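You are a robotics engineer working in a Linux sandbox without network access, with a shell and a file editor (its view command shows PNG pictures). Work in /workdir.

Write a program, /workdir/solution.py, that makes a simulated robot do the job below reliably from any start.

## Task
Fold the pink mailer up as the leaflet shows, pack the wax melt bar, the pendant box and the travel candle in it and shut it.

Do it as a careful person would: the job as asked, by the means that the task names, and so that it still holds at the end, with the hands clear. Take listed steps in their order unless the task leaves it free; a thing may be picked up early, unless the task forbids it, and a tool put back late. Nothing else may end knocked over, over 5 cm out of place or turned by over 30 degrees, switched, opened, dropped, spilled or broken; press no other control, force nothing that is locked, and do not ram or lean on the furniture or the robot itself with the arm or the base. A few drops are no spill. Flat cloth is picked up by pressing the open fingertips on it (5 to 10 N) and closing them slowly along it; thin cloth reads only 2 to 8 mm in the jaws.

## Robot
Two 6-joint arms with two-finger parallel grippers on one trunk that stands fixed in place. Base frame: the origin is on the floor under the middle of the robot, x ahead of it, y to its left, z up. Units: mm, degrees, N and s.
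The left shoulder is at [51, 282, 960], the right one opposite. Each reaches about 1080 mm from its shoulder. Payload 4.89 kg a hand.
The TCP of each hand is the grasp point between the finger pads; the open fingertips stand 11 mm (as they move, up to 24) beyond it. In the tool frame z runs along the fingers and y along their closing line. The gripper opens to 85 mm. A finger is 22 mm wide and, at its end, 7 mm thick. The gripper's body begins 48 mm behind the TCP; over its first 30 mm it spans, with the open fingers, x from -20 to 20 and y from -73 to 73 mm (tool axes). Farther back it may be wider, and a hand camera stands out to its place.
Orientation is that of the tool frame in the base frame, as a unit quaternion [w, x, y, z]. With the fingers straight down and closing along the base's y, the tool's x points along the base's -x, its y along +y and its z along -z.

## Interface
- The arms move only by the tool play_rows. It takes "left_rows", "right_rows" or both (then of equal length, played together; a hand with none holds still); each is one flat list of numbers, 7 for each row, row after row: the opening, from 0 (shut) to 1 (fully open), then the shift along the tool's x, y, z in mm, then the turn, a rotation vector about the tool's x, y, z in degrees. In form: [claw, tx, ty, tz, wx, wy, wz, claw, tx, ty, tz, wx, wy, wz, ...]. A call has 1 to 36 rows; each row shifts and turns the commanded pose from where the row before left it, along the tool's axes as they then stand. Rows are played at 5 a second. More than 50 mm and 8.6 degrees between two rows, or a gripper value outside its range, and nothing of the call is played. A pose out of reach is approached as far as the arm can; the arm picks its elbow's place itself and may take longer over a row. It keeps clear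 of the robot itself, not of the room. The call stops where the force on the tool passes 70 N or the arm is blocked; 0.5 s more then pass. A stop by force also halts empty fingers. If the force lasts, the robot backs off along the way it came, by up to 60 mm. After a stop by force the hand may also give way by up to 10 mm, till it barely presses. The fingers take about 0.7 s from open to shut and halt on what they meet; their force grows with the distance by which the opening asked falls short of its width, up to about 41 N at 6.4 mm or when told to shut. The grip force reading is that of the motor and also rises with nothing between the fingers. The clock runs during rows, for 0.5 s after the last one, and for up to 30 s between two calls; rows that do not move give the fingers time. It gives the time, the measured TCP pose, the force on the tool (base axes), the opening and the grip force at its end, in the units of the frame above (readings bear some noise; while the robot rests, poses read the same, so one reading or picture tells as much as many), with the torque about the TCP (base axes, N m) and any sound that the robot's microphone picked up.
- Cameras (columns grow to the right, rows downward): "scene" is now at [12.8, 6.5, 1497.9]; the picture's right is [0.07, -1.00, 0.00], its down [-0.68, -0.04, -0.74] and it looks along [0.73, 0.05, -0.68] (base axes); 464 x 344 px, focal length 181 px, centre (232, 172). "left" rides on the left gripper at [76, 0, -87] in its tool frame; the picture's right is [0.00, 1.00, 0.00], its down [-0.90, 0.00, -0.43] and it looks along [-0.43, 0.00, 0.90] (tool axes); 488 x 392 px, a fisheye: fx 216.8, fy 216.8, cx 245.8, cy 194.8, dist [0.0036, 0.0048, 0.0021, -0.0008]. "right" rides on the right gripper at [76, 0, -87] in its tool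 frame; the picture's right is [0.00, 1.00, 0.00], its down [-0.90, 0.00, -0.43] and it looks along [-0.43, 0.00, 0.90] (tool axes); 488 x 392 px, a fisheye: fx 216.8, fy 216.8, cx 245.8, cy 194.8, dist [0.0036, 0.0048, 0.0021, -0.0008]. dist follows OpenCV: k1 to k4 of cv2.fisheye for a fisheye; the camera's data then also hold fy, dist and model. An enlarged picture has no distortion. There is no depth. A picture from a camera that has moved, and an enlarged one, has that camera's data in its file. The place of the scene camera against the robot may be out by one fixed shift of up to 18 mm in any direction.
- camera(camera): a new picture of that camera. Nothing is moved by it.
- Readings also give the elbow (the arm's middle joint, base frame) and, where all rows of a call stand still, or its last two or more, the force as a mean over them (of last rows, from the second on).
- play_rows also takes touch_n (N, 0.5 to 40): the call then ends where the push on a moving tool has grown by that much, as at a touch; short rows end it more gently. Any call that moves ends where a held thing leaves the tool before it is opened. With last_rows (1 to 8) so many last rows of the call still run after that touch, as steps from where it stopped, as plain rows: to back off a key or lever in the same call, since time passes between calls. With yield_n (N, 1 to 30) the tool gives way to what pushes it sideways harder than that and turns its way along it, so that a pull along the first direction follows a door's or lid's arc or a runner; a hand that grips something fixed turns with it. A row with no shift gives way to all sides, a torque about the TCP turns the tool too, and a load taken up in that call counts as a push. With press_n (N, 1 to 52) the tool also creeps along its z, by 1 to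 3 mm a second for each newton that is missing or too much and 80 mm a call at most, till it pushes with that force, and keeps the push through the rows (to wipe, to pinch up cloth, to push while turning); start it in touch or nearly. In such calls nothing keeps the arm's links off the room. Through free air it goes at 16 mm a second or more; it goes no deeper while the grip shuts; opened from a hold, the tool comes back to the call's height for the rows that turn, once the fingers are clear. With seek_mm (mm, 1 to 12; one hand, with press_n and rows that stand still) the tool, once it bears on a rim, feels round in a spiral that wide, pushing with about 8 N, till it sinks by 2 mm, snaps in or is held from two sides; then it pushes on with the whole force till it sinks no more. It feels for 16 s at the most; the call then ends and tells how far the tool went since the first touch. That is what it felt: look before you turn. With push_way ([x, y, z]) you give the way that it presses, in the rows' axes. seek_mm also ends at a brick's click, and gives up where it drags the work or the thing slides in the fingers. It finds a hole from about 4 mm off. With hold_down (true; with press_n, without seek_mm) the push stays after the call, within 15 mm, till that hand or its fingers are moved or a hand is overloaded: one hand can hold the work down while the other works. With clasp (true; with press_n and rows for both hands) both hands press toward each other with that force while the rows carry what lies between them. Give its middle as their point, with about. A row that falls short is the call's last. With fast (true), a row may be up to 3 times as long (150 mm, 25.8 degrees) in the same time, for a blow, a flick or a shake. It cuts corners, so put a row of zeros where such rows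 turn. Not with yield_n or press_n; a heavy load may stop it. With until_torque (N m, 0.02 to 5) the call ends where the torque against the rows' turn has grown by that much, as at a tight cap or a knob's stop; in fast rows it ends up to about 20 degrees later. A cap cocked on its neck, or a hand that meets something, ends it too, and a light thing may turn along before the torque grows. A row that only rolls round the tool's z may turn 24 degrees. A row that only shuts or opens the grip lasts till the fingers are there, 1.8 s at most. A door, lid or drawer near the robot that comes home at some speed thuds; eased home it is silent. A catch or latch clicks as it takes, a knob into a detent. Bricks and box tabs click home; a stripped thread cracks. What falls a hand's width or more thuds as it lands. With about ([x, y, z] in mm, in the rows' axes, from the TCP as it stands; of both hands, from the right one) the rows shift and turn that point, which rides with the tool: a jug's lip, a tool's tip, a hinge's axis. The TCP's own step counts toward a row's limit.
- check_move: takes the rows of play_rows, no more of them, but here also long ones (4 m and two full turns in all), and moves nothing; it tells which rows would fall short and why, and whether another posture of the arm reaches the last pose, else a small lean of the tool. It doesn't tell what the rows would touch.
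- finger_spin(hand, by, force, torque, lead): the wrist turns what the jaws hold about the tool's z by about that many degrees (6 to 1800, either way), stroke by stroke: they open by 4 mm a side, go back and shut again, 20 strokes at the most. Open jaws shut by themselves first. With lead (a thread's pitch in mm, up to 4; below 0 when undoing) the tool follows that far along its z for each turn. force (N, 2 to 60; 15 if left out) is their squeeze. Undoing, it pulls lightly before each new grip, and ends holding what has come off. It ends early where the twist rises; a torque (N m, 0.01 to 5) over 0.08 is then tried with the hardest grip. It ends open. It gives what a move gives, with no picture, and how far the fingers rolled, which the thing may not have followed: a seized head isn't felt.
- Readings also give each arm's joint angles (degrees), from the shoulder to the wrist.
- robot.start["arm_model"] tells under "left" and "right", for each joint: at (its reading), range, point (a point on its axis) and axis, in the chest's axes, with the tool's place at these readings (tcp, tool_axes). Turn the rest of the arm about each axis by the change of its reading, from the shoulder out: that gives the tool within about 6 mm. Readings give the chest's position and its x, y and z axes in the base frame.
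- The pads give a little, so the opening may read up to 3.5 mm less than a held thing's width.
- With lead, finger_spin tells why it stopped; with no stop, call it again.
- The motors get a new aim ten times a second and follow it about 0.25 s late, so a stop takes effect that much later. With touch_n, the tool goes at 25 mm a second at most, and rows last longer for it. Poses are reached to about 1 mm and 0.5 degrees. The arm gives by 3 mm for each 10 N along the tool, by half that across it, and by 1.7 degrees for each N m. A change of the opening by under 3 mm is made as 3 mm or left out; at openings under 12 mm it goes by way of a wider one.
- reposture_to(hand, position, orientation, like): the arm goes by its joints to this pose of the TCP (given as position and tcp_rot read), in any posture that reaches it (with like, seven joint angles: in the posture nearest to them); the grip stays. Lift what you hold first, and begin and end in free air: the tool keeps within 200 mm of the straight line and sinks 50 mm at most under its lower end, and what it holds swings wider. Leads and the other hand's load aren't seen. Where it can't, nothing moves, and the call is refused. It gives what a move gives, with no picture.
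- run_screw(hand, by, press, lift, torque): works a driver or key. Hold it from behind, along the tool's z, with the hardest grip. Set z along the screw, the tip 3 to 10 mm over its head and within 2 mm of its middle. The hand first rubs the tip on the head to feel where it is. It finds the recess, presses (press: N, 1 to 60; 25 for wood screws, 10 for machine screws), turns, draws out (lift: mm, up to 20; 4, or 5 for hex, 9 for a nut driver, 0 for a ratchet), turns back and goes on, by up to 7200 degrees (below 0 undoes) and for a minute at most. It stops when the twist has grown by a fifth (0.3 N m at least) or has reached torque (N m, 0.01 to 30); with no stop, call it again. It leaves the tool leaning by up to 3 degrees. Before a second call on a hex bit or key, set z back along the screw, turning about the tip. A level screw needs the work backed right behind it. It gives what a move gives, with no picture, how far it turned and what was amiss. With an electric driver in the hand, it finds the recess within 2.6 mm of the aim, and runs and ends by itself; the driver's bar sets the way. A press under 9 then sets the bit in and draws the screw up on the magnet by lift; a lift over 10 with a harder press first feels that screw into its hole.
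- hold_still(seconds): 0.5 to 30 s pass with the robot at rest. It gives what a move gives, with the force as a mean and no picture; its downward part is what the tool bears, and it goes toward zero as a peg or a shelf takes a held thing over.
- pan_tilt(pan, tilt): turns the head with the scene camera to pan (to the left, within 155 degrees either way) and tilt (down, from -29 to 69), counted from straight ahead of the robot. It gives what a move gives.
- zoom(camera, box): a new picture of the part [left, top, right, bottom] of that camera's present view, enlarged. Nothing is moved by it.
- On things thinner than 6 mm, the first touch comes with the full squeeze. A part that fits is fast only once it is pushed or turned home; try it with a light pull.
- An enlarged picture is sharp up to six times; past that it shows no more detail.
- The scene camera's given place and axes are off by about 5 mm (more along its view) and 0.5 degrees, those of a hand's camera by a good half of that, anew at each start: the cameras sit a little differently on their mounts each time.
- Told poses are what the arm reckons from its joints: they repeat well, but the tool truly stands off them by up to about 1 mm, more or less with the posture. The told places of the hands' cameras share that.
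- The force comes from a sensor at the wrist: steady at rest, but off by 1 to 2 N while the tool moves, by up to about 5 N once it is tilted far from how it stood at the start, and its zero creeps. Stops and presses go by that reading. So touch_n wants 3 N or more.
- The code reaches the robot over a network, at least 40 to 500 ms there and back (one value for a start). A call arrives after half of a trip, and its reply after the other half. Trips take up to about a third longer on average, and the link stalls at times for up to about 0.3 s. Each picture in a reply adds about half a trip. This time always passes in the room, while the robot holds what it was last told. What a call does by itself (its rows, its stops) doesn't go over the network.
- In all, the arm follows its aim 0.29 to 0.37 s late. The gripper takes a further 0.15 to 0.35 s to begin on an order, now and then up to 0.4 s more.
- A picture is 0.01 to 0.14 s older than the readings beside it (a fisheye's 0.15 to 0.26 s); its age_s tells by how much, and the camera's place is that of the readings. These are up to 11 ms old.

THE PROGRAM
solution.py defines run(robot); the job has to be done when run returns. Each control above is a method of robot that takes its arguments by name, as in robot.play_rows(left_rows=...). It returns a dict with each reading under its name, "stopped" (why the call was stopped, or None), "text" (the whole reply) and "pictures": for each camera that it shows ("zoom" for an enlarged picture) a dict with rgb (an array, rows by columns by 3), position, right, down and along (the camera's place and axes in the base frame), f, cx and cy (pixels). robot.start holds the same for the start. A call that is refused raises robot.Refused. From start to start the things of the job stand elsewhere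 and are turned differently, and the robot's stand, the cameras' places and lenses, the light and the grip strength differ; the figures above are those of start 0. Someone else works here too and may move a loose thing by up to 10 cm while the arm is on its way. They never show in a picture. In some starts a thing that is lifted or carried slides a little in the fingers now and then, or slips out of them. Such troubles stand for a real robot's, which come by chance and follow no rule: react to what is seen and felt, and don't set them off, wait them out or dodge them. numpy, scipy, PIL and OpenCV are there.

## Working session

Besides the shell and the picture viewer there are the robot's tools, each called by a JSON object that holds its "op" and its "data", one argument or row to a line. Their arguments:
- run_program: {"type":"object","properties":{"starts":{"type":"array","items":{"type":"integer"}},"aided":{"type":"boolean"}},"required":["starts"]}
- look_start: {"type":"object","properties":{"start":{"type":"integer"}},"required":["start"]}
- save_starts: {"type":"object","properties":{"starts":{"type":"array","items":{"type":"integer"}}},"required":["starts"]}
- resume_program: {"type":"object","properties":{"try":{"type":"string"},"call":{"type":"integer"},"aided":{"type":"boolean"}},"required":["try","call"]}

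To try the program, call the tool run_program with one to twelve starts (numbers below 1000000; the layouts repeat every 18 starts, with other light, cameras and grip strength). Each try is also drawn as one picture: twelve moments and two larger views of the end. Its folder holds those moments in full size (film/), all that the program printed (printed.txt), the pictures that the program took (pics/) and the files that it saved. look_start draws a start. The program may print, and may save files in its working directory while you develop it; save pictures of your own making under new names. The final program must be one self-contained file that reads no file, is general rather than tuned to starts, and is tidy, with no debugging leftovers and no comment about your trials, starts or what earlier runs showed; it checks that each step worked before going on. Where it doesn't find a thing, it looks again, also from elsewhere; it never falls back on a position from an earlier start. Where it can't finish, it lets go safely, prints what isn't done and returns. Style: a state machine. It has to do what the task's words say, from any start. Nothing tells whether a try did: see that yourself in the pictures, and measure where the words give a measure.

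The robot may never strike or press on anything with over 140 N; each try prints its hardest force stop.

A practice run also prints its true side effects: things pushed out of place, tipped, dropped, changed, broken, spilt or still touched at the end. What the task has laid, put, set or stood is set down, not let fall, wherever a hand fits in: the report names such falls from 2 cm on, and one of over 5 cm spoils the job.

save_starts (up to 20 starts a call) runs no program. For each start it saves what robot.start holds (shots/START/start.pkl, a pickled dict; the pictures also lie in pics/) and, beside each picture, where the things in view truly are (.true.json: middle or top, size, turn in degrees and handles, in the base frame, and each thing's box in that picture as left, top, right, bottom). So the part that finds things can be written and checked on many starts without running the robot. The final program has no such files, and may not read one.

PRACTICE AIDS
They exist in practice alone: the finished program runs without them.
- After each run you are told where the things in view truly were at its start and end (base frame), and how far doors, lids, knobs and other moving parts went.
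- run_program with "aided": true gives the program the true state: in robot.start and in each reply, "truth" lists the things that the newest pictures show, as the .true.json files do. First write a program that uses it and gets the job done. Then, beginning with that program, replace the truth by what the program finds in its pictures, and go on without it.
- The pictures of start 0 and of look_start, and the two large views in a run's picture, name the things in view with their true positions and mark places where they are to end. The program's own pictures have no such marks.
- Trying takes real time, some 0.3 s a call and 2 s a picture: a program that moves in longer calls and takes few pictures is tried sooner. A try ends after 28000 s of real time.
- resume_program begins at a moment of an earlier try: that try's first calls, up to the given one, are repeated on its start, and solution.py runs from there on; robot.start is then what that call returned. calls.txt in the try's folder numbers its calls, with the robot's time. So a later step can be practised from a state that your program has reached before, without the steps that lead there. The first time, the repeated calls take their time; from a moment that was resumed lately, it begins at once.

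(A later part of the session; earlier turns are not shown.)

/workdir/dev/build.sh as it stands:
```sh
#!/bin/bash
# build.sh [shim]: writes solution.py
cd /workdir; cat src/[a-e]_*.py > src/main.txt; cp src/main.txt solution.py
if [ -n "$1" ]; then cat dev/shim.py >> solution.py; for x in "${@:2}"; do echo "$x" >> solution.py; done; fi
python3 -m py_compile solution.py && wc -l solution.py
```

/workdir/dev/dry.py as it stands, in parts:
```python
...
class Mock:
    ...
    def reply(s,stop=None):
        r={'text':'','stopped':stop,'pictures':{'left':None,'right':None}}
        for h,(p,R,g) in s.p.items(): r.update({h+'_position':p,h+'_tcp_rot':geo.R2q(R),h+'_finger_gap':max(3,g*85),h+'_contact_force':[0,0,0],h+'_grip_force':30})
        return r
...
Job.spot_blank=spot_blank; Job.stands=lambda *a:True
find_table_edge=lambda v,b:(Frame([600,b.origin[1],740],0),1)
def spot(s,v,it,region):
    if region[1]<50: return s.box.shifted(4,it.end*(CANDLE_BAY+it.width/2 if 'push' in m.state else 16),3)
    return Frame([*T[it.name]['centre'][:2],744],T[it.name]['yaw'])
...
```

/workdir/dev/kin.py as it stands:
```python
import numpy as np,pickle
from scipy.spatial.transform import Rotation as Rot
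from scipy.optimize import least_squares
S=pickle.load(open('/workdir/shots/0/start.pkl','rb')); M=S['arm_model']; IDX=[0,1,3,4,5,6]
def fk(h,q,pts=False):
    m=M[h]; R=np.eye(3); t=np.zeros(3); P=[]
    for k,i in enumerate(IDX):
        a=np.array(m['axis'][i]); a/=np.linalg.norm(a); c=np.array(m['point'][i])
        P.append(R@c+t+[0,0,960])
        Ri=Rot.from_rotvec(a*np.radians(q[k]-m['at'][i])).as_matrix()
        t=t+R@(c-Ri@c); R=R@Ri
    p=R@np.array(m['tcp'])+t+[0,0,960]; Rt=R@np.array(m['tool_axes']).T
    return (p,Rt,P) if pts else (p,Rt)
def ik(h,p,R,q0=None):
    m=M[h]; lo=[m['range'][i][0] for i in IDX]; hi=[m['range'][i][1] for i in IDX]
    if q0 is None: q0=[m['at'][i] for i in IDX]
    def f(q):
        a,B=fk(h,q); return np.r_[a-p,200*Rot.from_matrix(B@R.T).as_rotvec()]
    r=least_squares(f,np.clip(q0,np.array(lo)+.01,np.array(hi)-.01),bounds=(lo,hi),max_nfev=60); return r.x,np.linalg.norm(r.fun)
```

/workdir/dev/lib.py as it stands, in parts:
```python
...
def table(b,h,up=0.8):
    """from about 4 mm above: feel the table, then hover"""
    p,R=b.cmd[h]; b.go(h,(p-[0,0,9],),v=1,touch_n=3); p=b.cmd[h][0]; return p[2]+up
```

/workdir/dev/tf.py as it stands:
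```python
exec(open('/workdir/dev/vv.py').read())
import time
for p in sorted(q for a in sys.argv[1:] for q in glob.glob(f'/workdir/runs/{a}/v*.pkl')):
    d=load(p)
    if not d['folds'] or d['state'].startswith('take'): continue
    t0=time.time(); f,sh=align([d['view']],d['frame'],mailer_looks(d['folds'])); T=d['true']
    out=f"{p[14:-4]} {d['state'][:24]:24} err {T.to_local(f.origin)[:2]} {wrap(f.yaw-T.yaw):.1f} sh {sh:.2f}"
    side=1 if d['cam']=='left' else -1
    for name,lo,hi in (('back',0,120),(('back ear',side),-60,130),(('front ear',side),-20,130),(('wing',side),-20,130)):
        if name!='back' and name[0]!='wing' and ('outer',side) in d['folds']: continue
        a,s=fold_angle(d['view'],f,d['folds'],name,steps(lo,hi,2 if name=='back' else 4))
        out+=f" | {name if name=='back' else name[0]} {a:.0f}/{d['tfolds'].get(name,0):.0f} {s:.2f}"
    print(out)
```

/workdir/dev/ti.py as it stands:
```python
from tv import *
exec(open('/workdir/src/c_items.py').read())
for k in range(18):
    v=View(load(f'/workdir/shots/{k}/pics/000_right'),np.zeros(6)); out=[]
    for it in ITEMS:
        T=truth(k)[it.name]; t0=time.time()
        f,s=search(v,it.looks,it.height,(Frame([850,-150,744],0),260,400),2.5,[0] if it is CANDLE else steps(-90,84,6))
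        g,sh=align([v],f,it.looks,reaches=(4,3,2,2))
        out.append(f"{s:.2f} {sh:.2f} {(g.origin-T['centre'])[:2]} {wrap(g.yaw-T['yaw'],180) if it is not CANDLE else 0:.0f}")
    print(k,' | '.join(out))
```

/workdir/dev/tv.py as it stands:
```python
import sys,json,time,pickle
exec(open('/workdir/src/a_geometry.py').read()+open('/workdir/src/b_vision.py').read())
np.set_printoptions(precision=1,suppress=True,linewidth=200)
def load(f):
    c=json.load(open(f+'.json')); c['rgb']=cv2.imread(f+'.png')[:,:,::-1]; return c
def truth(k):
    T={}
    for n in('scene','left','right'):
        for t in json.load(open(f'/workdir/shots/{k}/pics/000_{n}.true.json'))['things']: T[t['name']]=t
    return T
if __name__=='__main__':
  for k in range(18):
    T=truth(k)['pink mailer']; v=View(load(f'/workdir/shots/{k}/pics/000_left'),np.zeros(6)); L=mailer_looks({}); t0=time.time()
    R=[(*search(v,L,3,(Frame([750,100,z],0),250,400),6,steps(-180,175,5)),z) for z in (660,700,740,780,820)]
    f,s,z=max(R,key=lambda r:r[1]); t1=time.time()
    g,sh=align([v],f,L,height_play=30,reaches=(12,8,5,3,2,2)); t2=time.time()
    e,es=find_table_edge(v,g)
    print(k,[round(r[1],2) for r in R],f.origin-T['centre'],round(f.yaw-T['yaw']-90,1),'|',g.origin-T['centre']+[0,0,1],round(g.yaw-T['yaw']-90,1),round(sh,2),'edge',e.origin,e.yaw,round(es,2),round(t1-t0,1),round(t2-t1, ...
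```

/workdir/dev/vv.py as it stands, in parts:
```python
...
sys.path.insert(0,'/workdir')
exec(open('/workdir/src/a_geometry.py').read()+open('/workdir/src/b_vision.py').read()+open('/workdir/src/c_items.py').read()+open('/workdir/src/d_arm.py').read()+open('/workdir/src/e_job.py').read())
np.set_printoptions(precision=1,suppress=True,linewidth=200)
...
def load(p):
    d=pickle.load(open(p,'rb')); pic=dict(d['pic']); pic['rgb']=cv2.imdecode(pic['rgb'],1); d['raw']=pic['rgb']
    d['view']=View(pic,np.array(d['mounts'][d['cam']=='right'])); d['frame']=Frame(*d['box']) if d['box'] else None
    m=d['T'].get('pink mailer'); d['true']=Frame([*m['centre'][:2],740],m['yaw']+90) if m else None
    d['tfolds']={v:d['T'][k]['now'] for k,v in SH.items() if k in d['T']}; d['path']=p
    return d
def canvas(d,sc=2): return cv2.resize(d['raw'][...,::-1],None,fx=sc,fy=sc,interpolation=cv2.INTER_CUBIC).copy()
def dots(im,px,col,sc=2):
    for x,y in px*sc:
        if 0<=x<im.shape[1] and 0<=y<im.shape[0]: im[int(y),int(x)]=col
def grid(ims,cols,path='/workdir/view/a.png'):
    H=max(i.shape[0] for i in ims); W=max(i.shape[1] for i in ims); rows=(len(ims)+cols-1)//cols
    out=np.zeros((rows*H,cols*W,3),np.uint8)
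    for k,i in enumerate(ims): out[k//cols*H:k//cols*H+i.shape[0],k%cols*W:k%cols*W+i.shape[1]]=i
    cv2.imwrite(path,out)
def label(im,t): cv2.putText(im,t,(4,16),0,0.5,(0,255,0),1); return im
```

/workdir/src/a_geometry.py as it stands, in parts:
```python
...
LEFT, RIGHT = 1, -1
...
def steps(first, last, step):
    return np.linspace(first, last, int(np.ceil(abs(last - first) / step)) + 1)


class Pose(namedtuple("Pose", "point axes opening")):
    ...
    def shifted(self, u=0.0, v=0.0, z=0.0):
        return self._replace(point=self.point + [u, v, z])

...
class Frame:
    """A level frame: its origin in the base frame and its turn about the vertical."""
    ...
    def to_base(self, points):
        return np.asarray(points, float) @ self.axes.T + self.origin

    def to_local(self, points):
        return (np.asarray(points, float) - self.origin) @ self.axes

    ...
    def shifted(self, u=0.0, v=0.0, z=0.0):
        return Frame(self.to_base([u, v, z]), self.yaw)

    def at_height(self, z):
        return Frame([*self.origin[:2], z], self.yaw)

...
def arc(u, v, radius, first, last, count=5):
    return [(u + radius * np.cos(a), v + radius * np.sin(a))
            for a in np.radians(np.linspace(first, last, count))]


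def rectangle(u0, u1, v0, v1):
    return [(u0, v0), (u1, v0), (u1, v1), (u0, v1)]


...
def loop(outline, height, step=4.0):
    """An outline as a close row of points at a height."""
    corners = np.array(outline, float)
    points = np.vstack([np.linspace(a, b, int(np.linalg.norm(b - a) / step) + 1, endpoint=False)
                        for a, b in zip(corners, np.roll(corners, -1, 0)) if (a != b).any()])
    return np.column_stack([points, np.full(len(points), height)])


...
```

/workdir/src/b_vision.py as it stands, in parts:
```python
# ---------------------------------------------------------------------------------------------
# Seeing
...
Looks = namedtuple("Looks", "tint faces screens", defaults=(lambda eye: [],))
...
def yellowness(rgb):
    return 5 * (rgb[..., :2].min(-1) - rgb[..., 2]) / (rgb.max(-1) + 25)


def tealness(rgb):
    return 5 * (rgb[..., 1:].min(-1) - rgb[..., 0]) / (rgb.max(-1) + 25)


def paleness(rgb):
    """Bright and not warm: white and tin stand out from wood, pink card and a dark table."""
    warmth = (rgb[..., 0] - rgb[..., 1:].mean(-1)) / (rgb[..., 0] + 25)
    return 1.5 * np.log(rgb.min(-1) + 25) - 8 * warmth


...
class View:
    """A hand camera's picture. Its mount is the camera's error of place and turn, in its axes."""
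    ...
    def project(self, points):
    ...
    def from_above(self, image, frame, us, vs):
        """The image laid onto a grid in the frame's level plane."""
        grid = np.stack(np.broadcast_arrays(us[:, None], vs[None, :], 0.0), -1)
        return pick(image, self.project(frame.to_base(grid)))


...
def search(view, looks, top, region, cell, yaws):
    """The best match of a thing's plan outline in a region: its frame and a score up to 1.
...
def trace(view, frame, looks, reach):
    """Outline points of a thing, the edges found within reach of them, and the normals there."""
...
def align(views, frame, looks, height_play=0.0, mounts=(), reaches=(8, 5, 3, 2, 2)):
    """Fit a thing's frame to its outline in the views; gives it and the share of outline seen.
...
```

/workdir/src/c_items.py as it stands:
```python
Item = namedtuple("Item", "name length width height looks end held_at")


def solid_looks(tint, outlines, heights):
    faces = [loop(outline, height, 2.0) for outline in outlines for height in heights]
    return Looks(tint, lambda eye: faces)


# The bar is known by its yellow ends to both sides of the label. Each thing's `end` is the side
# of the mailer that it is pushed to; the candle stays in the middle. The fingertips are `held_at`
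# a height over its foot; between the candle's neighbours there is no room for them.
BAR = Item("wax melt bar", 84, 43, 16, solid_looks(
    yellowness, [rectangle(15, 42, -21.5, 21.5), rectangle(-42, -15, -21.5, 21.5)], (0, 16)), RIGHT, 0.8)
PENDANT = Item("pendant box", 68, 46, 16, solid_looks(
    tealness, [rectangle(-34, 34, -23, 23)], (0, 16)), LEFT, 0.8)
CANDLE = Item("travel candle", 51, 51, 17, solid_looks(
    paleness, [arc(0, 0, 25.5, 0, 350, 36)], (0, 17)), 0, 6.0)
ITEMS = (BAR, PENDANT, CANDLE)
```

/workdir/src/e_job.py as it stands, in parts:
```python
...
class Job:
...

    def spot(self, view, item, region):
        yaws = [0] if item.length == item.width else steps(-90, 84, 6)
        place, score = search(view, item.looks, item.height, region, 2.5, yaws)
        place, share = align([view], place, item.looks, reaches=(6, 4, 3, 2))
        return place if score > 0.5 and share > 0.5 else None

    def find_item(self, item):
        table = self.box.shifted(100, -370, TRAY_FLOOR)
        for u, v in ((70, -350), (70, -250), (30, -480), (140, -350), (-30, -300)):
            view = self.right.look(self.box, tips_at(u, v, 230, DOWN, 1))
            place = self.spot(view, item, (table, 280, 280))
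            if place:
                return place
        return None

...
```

```bash
cd /workdir; tail -22 dev/dry.py; python3 - <<'E'
p='dev/dry.py'; s=open(p).read()
s=s.replace("find_table_edge=lambda v,b:(Frame([600,b.origin[1],740],0),1)","find_table_edge=lambda v,b:(Frame([600,200,740],0),1)\nArm.holds=lambda *a:True")
s=s.replace("r={'text':'',","r={'text':'heard: click',")
s=s.replace("    if region[1]<50:","    if region[2]<10: return region[0]\n    if region[1]<50:")
open(p,'w').write(s)
E
sed -i 's/whiteness/paleness/' dev/ti.py; cd dev; python3 ti.py; python3 dry.py 10 2>&1 | tail -30
```

```text
        p,R,g=s.p['right']; q=s.q['right']
        for r in np.reshape(kw['right_rows'],(-1,7)):
            p=p+R@r[1:4]; R=R@turn(r[4:],1); q,e=kin.ik('right',p,R,q)
            if e>1: return {'text':'short'}
        return {'text':'ok'}
View=lambda *a:None
align=lambda v,f,*a,**k:(f,1)
def spot_blank(s,*a):
    if s.box is None: t=T['pink mailer']; s.box=Frame([*t['centre'][:2],740],t['yaw']+90)
    return True
Job.spot_blank=spot_blank; Job.stands=lambda *a:True
find_table_edge=lambda v,b:(Frame([600,b.origin[1],740],0),1)
def spot(s,v,it,region):
    if region[1]<50: return s.box.shifted(4,it.end*(CANDLE_BAY+it.width/2 if 'push' in m.state else 16),3)
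    return Frame([*T[it.name]['centre'][:2],744],T[it.name]['yaw'])
Job.spot=spot
m=Mock(); job=Job(m)
for st in STATES:
    m.state=st.name; m.log={}; ok=st.action(job,*st.arguments)
    if m.log or not ok or CLEAR: print(st.name,ok,round(m.t),*(f'\n     {k} {v[0]:.1f} {v[1]}' for k,v in m.log.items()))
    if 'take' in st.name: print('  lean',round(job.lean,1),round(np.degrees(np.arccos(-job.right.aim.axes[2,2]))))
print('layout',K,'time',m.t,'calls',m.n,'pics',m.pics,'wrist y',np.array(m.ext))
0 0.56 0.54 [-19.7  -2. ] -9 | 0.86 0.91 [7.9 2.4] 1 | 0.84 0.83 [10.1  0.3] 0
1 0.71 0.85 [-3.2 -2.3] 1 | 0.83 0.63 [ 0.3 -2.5] 0 | 0.99 0.66 [ 2.  -2.3] 0
2 0.77 0.79 [-1.1 -1.8] -0 | 0.99 0.88 [-0.3  0.2] -1 | 0.96 0.59 [-0.  -1.7] 0
3 0.60 0.95 [-8.6 -1.2] -1 | 0.96 0.92 [-3.2 -1.1] -1 | 0.99 0.88 [-0.9 -1.1] 0
4 0.63 0.87 [ 2.1 -1.5] 1 | 0.95 0.96 [ 4.1 -1.8] -1 | 0.99 0.89 [ 5.7 -1.3] 0
5 0.61 0.80 [-5.8 -3.4] 2 | 0.95 0.77 [-1.9 -2.1] 3 | 0.96 0.85 [ 1.6 -2.3] 0
6 0.59 0.63 [-3.4  3. ] -0 | 0.98 0.83 [-0.7  4.8] -0 | 0.97 0.81 [-1.5  3.9] 0
7 0.45 0.33 [-7.1  1.3] 15 | 0.99 0.86 [4.1 4.7] 0 | 0.97 0.67 [1.4 1.7] 0
8 0.56 0.78 [0.5 6.1] -1 | 0.96 0.96 [6.  4.4] -2 | 0.79 0.78 [-4.7 91.5] 0
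9 0.45 0.65 [-2.7 -1.6] -0 | 0.94 0.81 [ 1.3 -1.6] -1 | 0.86 0.80 [7.8 0.3] 0
10 0.66 0.58 [-18.3  -1.5] -6 | 0.88 0.96 [8.4 3.7] 0 | 0.92 0.70 [9.1 2.7] 0
11 0.70 0.77 [-2.  -6.2] -1 | 0.97 0.80 [ 1.2 -4.8] -2 | 0.82 0.58 [-1.3 -6.3] 0
12 0.64 0.71 [ 0.3 -2.4] 0 | 0.98 0.97 [ 1.8 -1.5] -0 | 0.99 0.75 [ 1.3 -1.6] 0
13 0.75 0.70 [-3.4 -2.7] -1 | 0.97 0.82 [ 0.2 -0.8] -0 | 0.99 0.80 [ 0.1 -1.3] 0
14 0.46 0.59 [-4.  -7.7] -1 | 0.92 0.80 [ 1.3 -7.2] -2 | 0.79 0.60 [17.3 80.8] 0
15 0.62 0.93 [-0.5  2.3] -1 | 0.95 0.95 [3.1 2. ] -1 | 0.98 0.83 [5.3 2.4] 0
16 0.58 0.69 [-3.   5.5] 1 | 0.98 0.89 [2.5 4.1] 2 | 0.91 0.66 [1.  5.1] 0
17 0.54 0.58 [-3.5  7.4] -7 | 0.38 0.44 [-76.6  18.2] 74 | 0.76 0.86 [-166.5   44. ] 0
fold the back wall True 120 
     left jump 19.4 call 32 [752. 441. 858.] [-22.  60.  43.  55.  65. -54.]
take the wax melt bar True 452 
     right straight -12.3 call 129 [ 981. -120.  774.]
  lean 0.4 12
lay the wax melt bar in True 477 
     right straight -18.3 call 135 [ 974. -121.  800.]
  lean 0.0 0
  lean 0.0 0
layout 10 time 752.3000000000001 calls 230 pics 39 wrist y [-398.  789.]
```

```bash
cd /workdir; python3 - <<'E'
p='src/b_vision.py'; s=open(p).read()
s=s.replace('''    """Bright and not warm: white and tin stand out from wood, pink card and a dark table."""''','''    """Bright and of little colour: white and tin stand out from wood, card and a dark table."""''')
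s=s.replace("- 8 * warmth\n","- 8 * np.abs(warmth + 0.15)\n")
open(p,'w').write(s)
E
cat > dev/tj.py <<'E'
exec(open('/workdir/dev/vv.py').read())
for p in sorted(q for a in sys.argv[1:] for q in glob.glob(f'/workdir/runs/{a}/v*.pkl')):
    d=load(p)
    if not any(i.name in d['state'] for i in ITEMS): continue
    out=f"{p[14:-4]} {d['state'][:14]:14} h{d['view'].eye[2]-740:.0f}"; b=d['frame']
    for it in ITEMS:
        T=d['T'][it.name]; inbox=abs(b.to_local(T['centre'])[1])<100
        reg=(b.shifted(100,-370,4),280,280) if d['state'].startswith('take') else (b.shifted(z=3),35,70)
        f,s=search(d['view'],it.looks,it.height,reg,2.5,[0] if it is CANDLE else steps(-90,84,6))
        g,sh=align([d['view']],f,it.looks,reaches=(6,4,3,2)); e=(g.origin-T['centre'])[:2]
        there=inbox!=d['state'].startswith('take')
        out+=f" | {'+' if there else '-'} {s:.2f} {sh:.2f} {e if there else ''}"
    print(out)
E
python3 dev/tj.py 038_start0 039_start3 039_start8 | awk 'NR<24 || NR>27' | head -36
```

```text
038_start0/v003 take the wax m h327 | + 0.57 0.63 [2.7 2.2] | + 0.96 0.83 [4.6 0.9] | + 0.93 0.80 [ 4.4 -1.2]
038_start0/v015 take the wax m h198 | + 0.82 0.75 [-0.2  0.4] | + 0.98 0.80 [ 0.4 -1.7] | + 0.99 0.74 [-0.7  0.3]
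038_start0/v041 lay the wax me h341 | + 0.98 0.93 [0.3 0.1] | - 0.63 0.70  | - 0.84 0.53 
038_start0/v049 push the wax m h341 | + 0.96 1.00 [-0.5  1.4] | - 0.76 0.71  | - 0.87 0.53 
038_start0/v051 take the penda h328 | - 0.47 0.47  | + 0.96 0.84 [4.4 0.8] | + 0.95 0.80 [ 4.4 -1.3]
038_start0/v054 take the penda h198 | - 0.47 0.25  | + 0.99 0.86 [ 0.3 -1.2] | + 1.00 0.66 [-0.9  0.7]
038_start0/v071 lay the pendan h341 | + 0.96 1.00 [-0.   1.1] | + 1.00 0.84 [0.1 1. ] | - 0.91 0.56 
038_start0/v079 push the penda h340 | + 0.97 0.88 [-0.   0.8] | + 0.99 0.96 [-1.   2.4] | - 0.88 0.57 
038_start0/v081 take the trave h328 | - 0.45 0.41  | - 0.39 0.23  | + 0.95 0.79 [ 4.4 -1.4]
038_start0/v084 take the trave h195 | - 0.44 0.11  | - 0.45 0.42  | + 0.99 0.82 [1.2 0.3]
038_start0/v101 lay the travel h340 | + 0.96 0.95 [-0.1  1.1] | + 0.99 0.79 [-2.3  1.9] | + 0.92 0.99 [-0.2  1.4]
039_start3/v344 take the wax m h327 | + 0.74 0.85 [-5.1 -2. ] | + 0.98 0.92 [-1.3 -0.5] | + 0.96 0.84 [-0.9 -1.2]
039_start3/v347 take the wax m h197 | + 0.81 0.52 [-0.3 -0.1] | + 0.96 0.08 [ 0.6 -0.4] | + 0.89 0.28 [-0.2  0.7]
039_start3/v364 lay the wax me h340 | + 0.96 0.99 [ 0.2 -0.6] | - 0.55 0.60  | - 0.87 0.58 
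039_start3/v372 push the wax m h341 | + 0.95 0.98 [-0.5  0.5] | - 0.69 0.47  | - 0.94 0.64 
039_start3/v374 take the penda h328 | - 0.49 0.29  | + 0.98 0.89 [-1.9 -0.4] | + 0.95 0.84 [-0.3 -1.1]
039_start3/v377 take the penda h196 | - 0.41 0.27  | + 0.94 0.73 [-0.7 -2.5] | + 0.93 0.62 [ 3.  -1.3]
039_start3/v388 take the penda h327 | - 0.53 0.38  | + 0.98 0.83 [-2.  -1.5] | + 0.95 0.91 [-0.1 -0.8]
039_start3/v391 take the penda h197 | - 0.41 0.30  | + 0.94 0.74 [-0.5 -3.1] | + 0.93 0.60 [ 2.9 -1.1]
039_start3/v408 lay the pendan h341 | + 0.95 0.99 [-0.2  0.9] | + 1.00 1.00 [ 0.1 -1.1] | - 0.95 0.47 
039_start3/v416 push the penda h341 | + 0.96 0.99 [-0.6  0.7] | + 1.00 0.80 [ 0.4 -0.7] | - 0.93 0.40 
039_start3/v418 take the trave h326 | - 0.55 0.32  | - 0.55 0.43  | + 0.96 0.93 [-0.2 -0.5]
039_start3/v421 take the trave h194 | - 0.42 0.43  | - 0.52 0.25  | + 0.96 0.61 [-2.4 -0.3]
039_start3/v433 take the trave h328 | - 0.51 0.27  | - 0.56 0.42  | + 0.96 0.95 [-0.3 -0.3]
039_start3/v436 take the trave h195 | - 0.42 0.43  | - 0.52 0.27  | + 0.96 0.44 [-2.2 -0.1]
039_start8/v160 take the wax m h327 | + 0.49 0.24 [-12.1 -28.8] | + 0.99 0.80 [ 0.1 -1.4] | + 0.95 0.64 [ 3.3 -0.7]
039_start8/v162 take the wax m h326 | + 0.72 0.75 [-3.5 -1.7] | + 0.99 0.82 [ 2.6 -0.3] | + 0.96 0.57 [ 3.  -2.3]
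039_start8/v170 take the wax m h187 | + 0.83 0.73 [-1.6  0.4] | + 0.98 0.50 [-0.2 -0.3] | + 0.99 0.57 [-2.2  2.5]
039_start8/v192 lay the wax me h341 | + 0.96 0.96 [-1.7 -0.9] | - 0.58 0.63  | - 0.89 0.50 
039_start8/v200 push the wax m h340 | + 0.96 0.99 [-1.6  0.3] | - 0.71 0.51  | - 0.94 0.60 
039_start8/v202 take the penda h328 | - 0.49 0.33  | + 0.98 0.75 [-0.4 -1.4] | + 0.96 0.63 [ 4.2 -0.7]
039_start8/v207 take the penda h194 | - 0.47 0.28  | + 0.98 0.79 [ 0.4 -0. ] | + 0.98 0.61 [-1.6  1.3]
039_start8/v220 take the penda h327 | - 0.47 0.33  | + 0.99 0.76 [-0.4 -0.8] | + 0.95 0.68 [ 2.5 -0.2]
039_start8/v225 take the penda h193 | - 0.48 0.29  | + 0.98 0.83 [0.2 0.5] | + 0.99 0.61 [-2.   1.2]
039_start8/v238 take the penda h326 | - 0.49 0.31  | + 0.99 0.77 [-0.4 -0.5] | + 0.96 0.66 [ 2.1 -0.5]
039_start8/v243 take the penda h193 | - 0.48 0.20  | + 0.98 0.77 [1.1 0.7] | + 0.99 0.60 [-2.4  0.8]
```

```bash
cd /workdir; python3 - <<'E'
exec(open('/workdir/dev/vv.py').read())
ims=[]
for p,it in [('039_start3/v347',PENDANT),('039_start3/v347',BAR),('039_start3/v377',PENDANT),('039_start3/v436',CANDLE),('039_start8/v170',PENDANT),('039_start8/v160',BAR),('039_start8/v162',BAR),('039_start8/v202',CANDLE),('038_start0/v101',CANDLE),('038_start0/v079',PENDANT)]:
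    d=load(f'/workdir/runs/{p}.pkl'); T=d['T'][it.name]; v=d['view']; f=Frame([*T['centre'][:2],T['centre'][2]-it.height/2],T['yaw'])
    S=5; im=canvas(d,S)
    for face in it.looks.faces(None): dots(im,v.project(f.to_base(face)),(0,0,255),S)
    pts,edges,_,_=trace(v,f,it.looks,4)
    for x,y in edges*S: cv2.circle(im,(int(x),int(y)),1,(0,255,0),-1)
    c=(v.project(f.origin)*S).astype(int); im=cv2.copyMakeBorder(im,300,300,300,300,0)
    ims.append(label(cv2.resize(im[c[1]+300-220:c[1]+300+220,c[0]+300-220:c[0]+300+220],(300,300),interpolation=cv2.INTER_AREA),p))
grid(ims,5)
E
```

```text
(no output)
```

View /workdir/view/a.png

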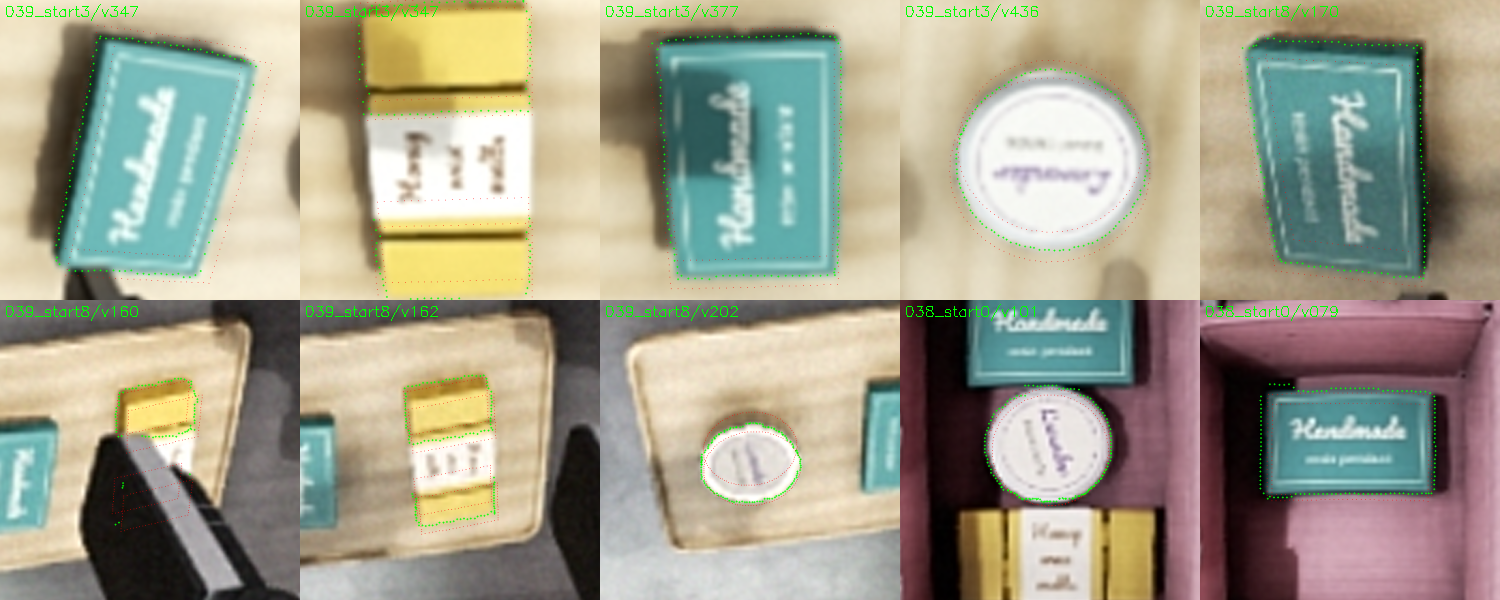

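```bash
cd /workdir; python3 - <<'E'
p='src/b_vision.py'; s=open(p).read()
s=s.replace("return 5 * (rgb[..., :2].min(-1) - rgb[..., 2]) / (rgb.max(-1) + 25)","return np.maximum(5 * (rgb[..., :2].min(-1) - rgb[..., 2]) / (rgb.max(-1) + 25), 1.0)")
s=s.replace("return 5 * (rgb[..., 1:].min(-1) - rgb[..., 0]) / (rgb.max(-1) + 25)","return np.maximum(5 * (rgb[..., 1:].min(-1) - rgb[..., 0]) / (rgb.max(-1) + 25), 0.2)")
s=s.replace("return 1.5 * np.log(rgb.min(-1) + 25) - 8 * np.abs(warmth + 0.15)","return np.maximum(1.5 * np.log(rgb.min(-1) + 25) - 8 * np.abs(warmth + 0.1), 5.3)")
open(p,'w').write(s)
p='src/c_items.py'; s=open(p).read(); s=s.replace("36)], (0, 17))","36)], (17,))"); open(p,'w').write(s)
p='src/e_job.py'; s=open(p).read(); s=s.replace("align([view], place, item.looks, reaches=(6, 4, 3, 2))","align([view], place, item.looks, 2, reaches=(6, 4, 3, 2))"); open(p,'w').write(s)
p='dev/tj.py'; s=open(p).read(); s=s.replace("it.looks,reaches","it.looks,2,reaches").replace("e=(g.origin-T['centre'])[:2]","e=(g.origin-T['centre']+[0,0,it.height/2])"); open(p,'w').write(s)
E
python3 dev/tj.py 038_start0 039_start3 039_start8 | awk 'NR<24 || NR>29' | head -31 | cut -c8-; cd dev; python3 ti.py | cut -d'|' -f1,3 | paste - -
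```

```text
rt0/v003 take the wax m h327 | + 0.35 0.35 [ 3.4  3.3 -0.2] | + 0.82 0.50 [ 4.2  0.6 -1. ] | + 0.93 1.00 [0.7 0.8 0.6]
rt0/v015 take the wax m h198 | + 0.65 0.69 [-0.9  1.   1.2] | + 0.95 0.86 [-0.2 -3.5 -4. ] | + 0.99 1.00 [-0.7 -0.1 -0.8]
rt0/v041 lay the wax me h341 | + 0.59 0.48 [0.9 0.9 0.9] | - 0.00 0.00  | - 0.56 0.29 
rt0/v049 push the wax m h341 | + 0.54 0.57 [0.3 0.9 0.7] | - 0.00 0.00  | - 0.52 0.18 
rt0/v051 take the penda h328 | - 0.35 0.43  | + 0.84 0.48 [ 4.4  0.6 -1.1] | + 0.94 1.00 [0.6 0.8 0.6]
rt0/v054 take the penda h198 | - 0.38 0.19  | + 0.95 0.96 [ 0.3 -1.9 -3.5] | + 0.99 1.00 [-1.   0.4 -0.1]
rt0/v071 lay the pendan h341 | + 0.54 0.59 [0.7 0.8 1.4] | + 0.97 0.81 [ 0.5  0.4 -0.1] | - 0.56 0.20 
rt0/v079 push the penda h340 | + 0.56 0.42 [0.4 0.8 0.4] | + 0.97 0.84 [-1.2  1.6  0.8] | - 0.54 0.25 
rt0/v081 take the trave h328 | - 0.34 0.39  | - 0.00 0.00  | + 0.94 1.00 [0.6 0.7 0.6]
rt0/v084 take the trave h195 | - 0.33 0.11  | - 0.03 0.00  | + 0.99 1.00 [-0.3  0.1  0.5]
rt0/v101 lay the travel h340 | + 0.53 0.57 [0.7 0.8 1.3] | + 0.97 0.91 [-1.1  0.9  0.9] | + 0.93 1.00 [-0.2  1.3  0.2]
rt3/v344 take the wax m h327 | + 0.59 0.68 [-5.4 -2.9  0.3] | + 0.82 0.05 [ 2.5 -1.9 -0.3] | + 0.96 1.00 [-1.  -1.  -0.2]
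rt3/v347 take the wax m h197 | + 0.70 0.71 [-0.   0.9 -6.3] | + 0.84 0.05 [-0.4 -0.5 -0.4] | + 0.89 0.86 [ 4.8  0.2 -1. ]
rt3/v364 lay the wax me h340 | + 0.61 0.55 [ 0.7 -0.3  0.5] | - 0.00 0.00  | - 0.53 0.19 
rt3/v372 push the wax m h341 | + 0.55 0.51 [-0.3  0.2 -0.1] | - 0.00 0.00  | - 0.54 0.21 
rt3/v374 take the penda h328 | - 0.40 0.38  | + 0.83 0.17 [-2.8 -0.  -1. ] | + 0.95 1.00 [-0.5 -0.9 -0.2]
rt3/v377 take the penda h196 | - 0.36 0.18  | + 0.84 0.69 [-0.8 -1.5 -3. ] | + 0.93 1.00 [ 2.2 -0.7 -1.5]
rt3/v388 take the penda h327 | - 0.42 0.69  | + 0.83 0.25 [-0.3 -1.  -1.1] | + 0.95 1.00 [-0.3 -1.1 -0.1]
rt3/v391 take the penda h197 | - 0.35 0.20  | + 0.84 0.62 [-0.7 -2.3 -2.9] | + 0.93 1.00 [ 2.2 -0.5 -1.5]
rt3/v408 lay the pendan h341 | + 0.54 0.48 [ 0.2  0.2 -0.6] | + 0.92 0.69 [-0.1 -1.1  0.1] | - 0.55 0.19 
rt3/v416 push the penda h341 | + 0.56 0.47 [0.  0.2 0.4] | + 0.92 0.64 [-0.6 -1.5  0.4] | - 0.52 0.15 
rt3/v418 take the trave h326 | - 0.43 0.68  | - 0.02 0.00  | + 0.96 1.00 [-0.5 -1.  -0.2]
rt3/v421 take the trave h194 | - 0.35 0.43  | - 0.05 0.00  | + 0.96 1.00 [-1.5 -0.1 -2.1]
rt8/v160 take the wax m h327 | + 0.36 0.36 [  34.4 -286.3   -0.3] | + 0.89 0.23 [ 0.8 -0.6 -1.3] | + 0.95 1.00 [-3.  -0.9  0.2]
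rt8/v162 take the wax m h326 | + 0.52 0.68 [-3.9 -1.6 -1.2] | + 0.82 0.57 [ 1.  -0.5 -1.3] | + 0.96 1.00 [-3.6 -0.1  0.2]
rt8/v170 take the wax m h187 | + 0.68 0.74 [-0.6  0.9 -4. ] | + 0.90 0.55 [ 2.6 -1.9 -4.9] | + 0.98 1.00 [-1.8  1.8 -1.2]
rt8/v192 lay the wax me h341 | + 0.57 0.46 [-1.  -0.4  0.8] | - 0.00 0.00  | - 0.55 0.21 
rt8/v200 push the wax m h340 | + 0.54 0.48 [-1.   0.2 -0.4] | - 0.00 0.00  | - 0.52 0.19 
rt8/v202 take the penda h328 | - 0.38 0.31  | + 0.88 0.20 [-6.9 -1.9 -1.3] | + 0.96 1.00 [-2.9 -1.1  0.2]
rt8/v207 take the penda h194 | - 0.39 0.34  | + 0.92 0.80 [ 1.9  0.1 -4.5] | + 0.99 1.00 [-1.4  0.9 -1. ]
rt8/v220 take the penda h327 | - 0.38 0.40  | + 0.86 0.22 [-0.4 -0.2 -1.4] | + 0.95 1.00 [-3.7 -1.   0.1]
0 0.31 0.38 [ -92.2 -194.5] -18 | 0.84 1.00 [2.7 1.5] 0	1 0.59 0.71 [-3.4 -3.3] 0 | 0.97 0.82 [-2.6 -2.4] 0
2 0.55 0.70 [-2.9 -2.4] -0 | 0.96 1.00 [-0.6 -2.5] 0	3 0.39 0.67 [-9.4 -1. ] 0 | 0.99 1.00 [-5.8 -1.9] 0
4 0.39 0.55 [ 0.4 -1.1] 1 | 1.00 1.00 [ 0.5 -0.9] 0	5 0.42 0.48 [-6.4 -2.3] 2 | 0.96 1.00 [-3.6 -2.5] 0
6 0.40 0.50 [-3.9  2.5] -0 | 0.97 1.00 [-3.5  2.5] 0	7 0.42 0.43 [3.3 1.8] -1 | 0.97 1.00 [1.1 1.6] 0
8 0.32 0.68 [0.3 6.4] -1 | 0.76 1.00 [2.6 4.2] 0	9 0.31 0.40 [  -4.4 -137.2] 74 | 0.86 1.00 [-3.9 -1.6] 0
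10 0.44 0.53 [6.3 4.2] -0 | 0.91 1.00 [2.4 2.2] 0	11 0.46 0.66 [-2.7 -6.2] -1 | 0.83 1.00 [-1.8 -6.8] 0
12 0.47 0.68 [-0.5 -2.4] 1 | 0.98 1.00 [-0.1 -2.2] 0	13 0.61 0.68 [-4.4 -2.7] -1 | 1.00 1.00 [-4.4 -0.6] 0
14 0.28 0.30 [-1.5 -5.2] 7 | 0.77 1.00 [-2.7 -6.2] 0	15 0.44 0.71 [-1.1  2.5] 0 | 0.98 1.00 [-0.4  2. ] 0
16 0.39 0.52 [-4.1  5.8] 1 | 0.91 1.00 [-1.5  3.8] 0	17 0.29 0.44 [-5.4  3. ] -6 | 0.63 0.94 [-169.    42.9] 0
```

```bash
cd /workdir; python3 - <<'E'
p='src/b_vision.py'; s=open(p).read()
s=s.replace("return np.maximum(5 * (rgb[..., :2].min(-1) - rgb[..., 2]) / (rgb.max(-1) + 25), 1.0)","return 5 * (rgb[..., :2].min(-1) - rgb[..., 2]) / (rgb.max(-1) + 25)")
s=s.replace("return np.maximum(5 * (rgb[..., 1:].min(-1) - rgb[..., 0]) / (rgb.max(-1) + 25), 0.2)","return 5 * (rgb[..., 1:].min(-1) - rgb[..., 0]) / (rgb.max(-1) + 25)")
open(p,'w').write(s)
E
cd dev; python3 - <<'E'
from tv import *
def med(v,T,tint,us,vs,z):
    f=Frame([*T['centre'][:2],z],T['yaw']); return np.nanmedian(v.from_above(tint(v.rgb),f,np.array(us,float),np.array(vs,float)))
for k in range(17):
    v=View(load(f'/workdir/shots/{k}/pics/000_right'),np.zeros(6)); T=truth(k); b=T['wax melt bar']; r=np.arange(-12,13,3)
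    print(k,'yellow',*(f'{x:.1f}' for x in (med(v,b,yellowness,[-32,-29,29,32],r,760),med(v,b,yellowness,[-6,0,6],r,760),med(v,b,yellowness,[-20,0,20],[-34,34],744))),'label pale',f"{med(v,b,paleness,[-6,0,6],r,760):.1f}",'teal',f"{med(v,T['pendant box'],tealness,r*2,r,760):.1f}",'candle',f"{med(v,T['travel candle'],paleness,r,r,761):.1f}", end=' || ' if k%2==0 else '\n')
E
```

```text
0 yellow 1.0 0.1 0.4 label pale 7.4 teal 0.9 candle 7.3 || 1 yellow 1.7 0.2 0.8 label pale 7.2 teal 1.0 candle 7.3
2 yellow 1.6 0.1 0.6 label pale 7.5 teal 1.6 candle 7.7 || 3 yellow 1.3 0.2 0.8 label pale 7.2 teal 1.1 candle 7.5
4 yellow 1.3 0.1 0.8 label pale 7.0 teal 1.2 candle 7.3 || 5 yellow 1.4 0.2 0.8 label pale 6.9 teal 0.9 candle 6.9
6 yellow 1.6 0.3 0.7 label pale 7.3 teal 1.3 candle 7.5 || 7 yellow 1.3 0.4 0.8 label pale 5.3 teal 1.5 candle 7.6
8 yellow 1.6 0.2 0.5 label pale 7.1 teal 1.0 candle 7.4 || 9 yellow 1.2 0.2 0.4 label pale 6.7 teal 1.0 candle 7.4
10 yellow 1.3 -0.0 0.4 label pale 7.6 teal 1.2 candle 7.7 || 11 yellow 1.5 0.0 0.7 label pale 7.6 teal 1.2 candle 7.6
12 yellow 1.7 0.2 0.7 label pale 7.1 teal 0.9 candle 7.5 || 13 yellow 1.8 0.1 0.7 label pale 7.4 teal 1.2 candle 7.6
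14 yellow 1.3 0.2 0.6 label pale 6.9 teal 0.7 candle 7.0 || 15 yellow 1.4 0.2 0.8 label pale 7.3 teal 1.0 candle 6.9
16 yellow 1.4 0.3 0.7 label pale 6.8 teal 0.9 candle 7.1 || 
```

```bash
cd /workdir; python3 - <<'E'
p='src/b_vision.py'; s=open(p).read()
s=s.replace("return 5 * (rgb[..., :2].min(-1) - rgb[..., 2])","return 8 * (rgb[..., :2].min(-1) - rgb[..., 2])")
s=s.replace("return 5 * (rgb[..., 1:].min(-1) - rgb[..., 0])","return 4 * (rgb[..., 1:].min(-1) - rgb[..., 0])")
open(p,'w').write(s)
p='src/c_items.py'; s=open(p).read()
i=s.index('# -------')
s='''# marks: a tint, the place along the thing's top where it must show, and its least value there.
# end: the side of the mailer that the thing is pushed to; 0 is the middle.
# held_at: the fingertips' height over its foot. They find no room between the candle's neighbours.
Item = namedtuple("Item", "name length width height looks marks end held_at")


def solid_looks(tint, outlines, heights):
    faces = [loop(outline, height, 2.0) for outline in outlines for height in heights]
    return Looks(tint, lambda eye: faces)


BAR_ENDS = [rectangle(15, 42, -21.5, 21.5), rectangle(-42, -15, -21.5, 21.5)]  # beside its label
BAR = Item("wax melt bar", 84, 43, 16, solid_looks(yellowness, BAR_ENDS, (0, 16)),
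           [(yellowness, -31, 1.2), (paleness, 0, 5.9), (yellowness, 31, 1.2)], RIGHT, 0.8)
PENDANT = Item("pendant box", 68, 46, 16, solid_looks(tealness, [rectangle(-34, 34, -23, 23)], (0, 16)),
               [(tealness, -22, 0.3), (tealness, 22, 0.3)], LEFT, 0.8)
CANDLE = Item("travel candle", 51, 51, 17, solid_looks(paleness, [arc(0, 0, 25.5, 0, 350, 36)], (17,)),
              [(paleness, -10, 5.9), (paleness, 10, 5.9)], 0, 6.0)
ITEMS = (BAR, PENDANT, CANDLE)


def spot(view, item, region):
    """The frame at a thing's foot, if the thing shows in this region of the view."""
    yaws = [0] if item.length == item.width else steps(-90, 84, 6)
    place, score = search(view, item.looks, item.height, region, 2.5, yaws)
    place, share = align([view], place, item.looks, 1.5, reaches=(6, 4, 3, 2))
    top, patch = place.shifted(z=item.height), steps(-6, 6, 2)
    marked = all(np.median(view.from_above(tint(view.rgb), top, u + patch, 2 * patch)) > least
                 for tint, u, least in item.marks)
    found = score > 0.5 and share > 0.45 and marked
    return place.at_height(region[0].origin[2]) if found else None


'''+s[i:]
open(p,'w').write(s)
p='src/e_job.py'; s=open(p).read()
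i=s.index('    def spot(self'); j=s.index('    def find_item'); s=s[:i]+s[j:]
s=s.replace('self.spot(','spot(')
s=s.replace("((70, -350), (70, -250), (30, -480), (140, -350), (-30, -300))","((130, -340), (90, -250), (60, -470), (200, -350), (-20, -300))")
open(p,'w').write(s)
p='dev/tj.py'; s=open(p).read(); s=s.replace("it.looks,2,reaches","it.looks,1.5,reaches").replace("{'+' if there else '-'} {s:.2f}","{'+' if there else '-'}{'+' if spot(d['view'],it,reg) else '-'} {s:.2f}"); open(p,'w').write(s)
p='dev/dry.py'; s=open(p).read(); s=s.replace("def spot(s,v,it,region):\n","def spot(v,it,region):\n    s=job\n").replace("Job.spot=spot\n",""); open(p,'w').write(s)
E
python3 dev/tj.py 038_start0 039_start3 039_start8 | awk 'NR<24 || NR>29' | head -31 | cut -c8-
```

```text
rt0/v003 take the wax m h327 | + 0.69 0.72 [1.  2.3 1.3] | + 0.93 0.83 [4.6 0.9 0.1] | + 0.93 1.00 [0.7 0.8 0.6]
rt0/v015 take the wax m h198 | + 0.90 0.76 [-0.1  0.2 -0.6] | + 0.98 0.94 [ 0.1 -2.9 -2.7] | + 0.99 1.00 [-0.7 -0.1 -0.8]
rt0/v041 lay the wax me h341 | + 0.99 1.00 [ 0.3 -0.   4.8] | - 0.57 0.68  | - 0.56 0.29 
rt0/v049 push the wax m h341 | + 0.98 1.00 [-0.5  1.5  4.7] | - 0.72 0.69  | - 0.52 0.18 
rt0/v051 take the penda h328 | - 0.52 0.55  | + 0.94 0.85 [4.3 0.8 0.1] | + 0.94 1.00 [0.6 0.8 0.6]
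rt0/v054 take the penda h198 | - 0.59 0.27  | + 0.98 0.95 [ 0.4 -1.8 -2.1] | + 0.99 1.00 [-1.   0.4 -0.1]
rt0/v071 lay the pendan h341 | + 0.99 1.00 [-0.1  1.4  5.5] | + 1.00 0.85 [-0.2  0.7  1.2] | - 0.56 0.20 
rt0/v079 push the penda h340 | + 0.99 1.00 [-0.5  1.3  5.3] | + 0.99 0.99 [-0.7  2.   1.8] | - 0.54 0.25 
rt0/v081 take the trave h328 | - 0.50 0.48  | - 0.37 0.25  | + 0.94 1.00 [0.6 0.7 0.6]
rt0/v084 take the trave h195 | - 0.50 0.18  | - 0.42 0.43  | + 0.99 1.00 [-0.3  0.1  0.5]
rt0/v101 lay the travel h340 | + 0.98 1.00 [-0.3  1.3  5. ] | + 0.99 0.80 [-2.   1.6  1. ] | + 0.93 1.00 [-0.2  1.3  0.2]
rt3/v344 take the wax m h327 | + 0.88 0.85 [-4.8 -1.8 -0.5] | + 0.98 0.94 [-1.  -0.4 -0.8] | + 0.96 1.00 [-1.  -1.  -0.2]
rt3/v347 take the wax m h197 | + 0.87 0.77 [-0.4  1.5 -7. ] | + 0.94 0.50 [ 0.4  1.7 -3.4] | + 0.89 0.86 [ 4.8  0.2 -1. ]
rt3/v364 lay the wax me h340 | + 0.99 0.99 [ 0.1 -0.7  2.9] | - 0.46 0.62  | - 0.53 0.19 
rt3/v372 push the wax m h341 | + 0.97 0.98 [-0.5  0.5  1.5] | - 0.62 0.50  | - 0.54 0.21 
rt3/v374 take the penda h328 | - 0.57 0.31  | + 0.96 0.91 [-1.7 -0.3 -0.9] | + 0.95 1.00 [-0.5 -0.9 -0.2]
rt3/v377 take the penda h196 | - 0.45 0.21  | + 0.94 0.75 [-0.8  1.6 -3.1] | + 0.93 1.00 [ 2.2 -0.7 -1.5]
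rt3/v388 take the penda h327 | - 0.59 0.39  | + 0.96 0.84 [-1.7 -1.3 -1. ] | + 0.95 1.00 [-0.3 -1.1 -0.1]
rt3/v391 take the penda h197 | - 0.44 0.22  | + 0.92 0.78 [-0.5 -1.3 -3. ] | + 0.93 1.00 [ 2.2 -0.5 -1.5]
rt3/v408 lay the pendan h341 | + 0.98 0.97 [-0.2  1.   2.3] | + 0.99 0.97 [ 0.5 -1.3  1.4] | - 0.55 0.19 
rt3/v416 push the penda h341 | + 0.98 0.99 [-0.7  0.7 -0.1] | + 1.00 0.79 [-0.2 -1.   0.9] | - 0.52 0.15 
rt3/v418 take the trave h326 | - 0.62 0.40  | - 0.53 0.42  | + 0.96 1.00 [-0.5 -1.  -0.2]
rt3/v421 take the trave h194 | - 0.48 0.31  | - 0.46 0.24  | + 0.96 1.00 [-1.5 -0.1 -2.1]
rt8/v160 take the wax m h327 | + 0.60 0.28 [-15.2 -28.8  -0.4] | + 0.98 0.83 [ 1.1 -1.  -1.7] | + 0.95 1.00 [-3.  -0.9  0.2]
rt8/v162 take the wax m h326 | + 0.83 0.77 [-3.  -1.5 -1.1] | + 0.98 0.81 [ 2.6 -0.3 -0.5] | + 0.96 1.00 [-3.6 -0.1  0.2]
rt8/v170 take the wax m h187 | + 0.89 0.77 [-0.2  0.8 -3.9] | + 0.98 0.87 [ 2.1 -1.7 -4.3] | + 0.98 1.00 [-1.8  1.8 -1.2]
rt8/v192 lay the wax me h341 | + 0.99 0.95 [-1.7 -1.   2.1] | - 0.51 0.64  | - 0.55 0.21 
rt8/v200 push the wax m h340 | + 0.99 0.98 [-1.6  0.4  2.2] | - 0.66 0.48  | - 0.52 0.19 
rt8/v202 take the penda h328 | - 0.57 0.35  | + 0.98 0.79 [ 0.4 -1.  -1.8] | + 0.96 1.00 [-2.9 -1.1  0.2]
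rt8/v207 take the penda h194 | - 0.59 0.32  | + 0.97 0.97 [ 1.4  0.1 -3.9] | + 0.99 1.00 [-1.4  0.9 -1. ]
rt8/v220 take the penda h327 | - 0.56 0.36  | + 0.98 0.77 [ 0.3 -0.4 -1.7] | + 0.95 1.00 [-3.7 -1.   0.1]Traceback (most recent call last):
  File "<stdin>", line 6, in <module>
ValueError: substring not found
```

```bash
cd /workdir; cat > src/c_items.py <<'E'
# marks: a tint, the place along the thing's top where it must show, and its least value there.
# end: the side of the mailer that the thing is pushed to; 0 is the middle.
# held_at: the fingertips' height over its foot. They find no room between the candle's neighbours.
Item = namedtuple("Item", "name length width height looks marks end held_at")


def solid_looks(tint, outlines, heights):
    faces = [loop(outline, height, 2.0) for outline in outlines for height in heights]
    return Looks(tint, lambda eye: faces)


BAR_ENDS = [rectangle(15, 42, -21.5, 21.5), rectangle(-42, -15, -21.5, 21.5)]  # beside its label
BAR = Item("wax melt bar", 84, 43, 16, solid_looks(yellowness, BAR_ENDS, (0, 16)),
           [(yellowness, -31, 1.2), (paleness, 0, 5.9), (yellowness, 31, 1.2)], RIGHT, 0.8)
PENDANT = Item("pendant box", 68, 46, 16, solid_looks(tealness, [rectangle(-34, 34, -23, 23)], (0, 16)),
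               [(tealness, -22, 0.3), (tealness, 22, 0.3)], LEFT, 0.8)
CANDLE = Item("travel candle", 51, 51, 17, solid_looks(paleness, [arc(0, 0, 25.5, 0, 350, 36)], (17,)),
              [(paleness, -10, 5.9), (paleness, 10, 5.9)], 0, 6.0)
ITEMS = (BAR, PENDANT, CANDLE)


def spot(view, item, region):
    """The frame at a thing's foot, if the thing shows in this region of the view."""
    yaws = [0] if item.length == item.width else steps(-90, 84, 6)
    place, score = search(view, item.looks, item.height, region, 2.5, yaws)
    place, share = align([view], place, item.looks, 0.5, reaches=(6, 4, 3, 2))
    top, patch = place.shifted(z=item.height), steps(-6, 6, 2)
    marked = all(np.median(view.from_above(tint(view.rgb), top, u + patch, 2 * patch)) > least
                 for tint, u, least in item.marks)
    found = score > 0.5 and share > 0.4 and marked
    return place.at_height(region[0].origin[2]) if found else None


E
python3 - <<'E'
p='src/e_job.py'; s=open(p).read()
i=s.index('    def spot(self'); j=s.index('    def find_item'); s=s[:i]+s[j:]
s=s.replace('self.spot(','spot(')
s=s.replace("((70, -350), (70, -250), (30, -480), (140, -350), (-30, -300))","((130, -340), (90, -250), (60, -470), (200, -350), (-20, -300))")
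open(p,'w').write(s)
p='dev/tj.py'; s=open(p).read(); s=s.replace("it.looks,2,reaches","it.looks,.5,reaches").replace("{'+' if there else '-'} {s:.2f}","{'+' if there else '-'}{'+' if spot(d['view'],it,reg) else '-'} {s:.2f}"); open(p,'w').write(s)
p='dev/dry.py'; s=open(p).read(); s=s.replace("def spot(s,v,it,region):\n","def spot(v,it,region):\n    s=job\n").replace("Job.spot=spot\n",""); open(p,'w').write(s)
E
python3 dev/tj.py 038_start0 039_start3 039_start8 > /tmp/o.txt; wc -l /tmp/o.txt; grep -e "+- " -e "-+ " /tmp/o.txt; dev/build.sh; cd dev; python3 dry.py 8 | tail -8
```

```text
42 /tmp/o.txt
039_start3/v347 take the wax m h197 | ++ 0.87 0.54 [-0.3 -0.1 -0.2] | +- 0.94 0.08 [ 2.2 -0.3 -0.2] | ++ 0.89 0.86 [ 6.  -0.3  0.3]
039_start8/v160 take the wax m h327 | +- 0.60 0.28 [-15.4 -28.8  -0.5] | ++ 0.98 0.80 [ 0.2 -1.4 -0.6] | ++ 0.95 1.00 [-2.9 -0.9  0. ]
1243 solution.py
lay the pendant box in True 536 
     right straight -19.9 call 160 [926. -80. 796.]
take the travel candle True 574 
     right straight -16.9 call 177 [ 937. -163.  849.]
  lean 1.5 2
lay the travel candle in True 598 
     right straight -21.2 call 185 [ 939. -163.  799.]
layout 8 time 748.6999999999999 calls 230 pics 39 wrist y [-383.  805.]
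```

```bash
cd /workdir; dev/build.sh shim; cat > dev/s.sh <<'E'
#!/bin/bash
# s.sh RUN 'state regex' : compact log of one state
sed -n "/^== $2/,/^=> $2/p" /workdir/runs/$1/log.txt | sed -E 's/play_rows //; s/ +/ /g; s/\[ /[/g; s/the commanded pose now.*//; s/the force on the tool changed by as much as was asked/touch/' | cut -c1-${3:-170}
E
chmod +x dev/s.sh
```

```text
1322 solution.py
```

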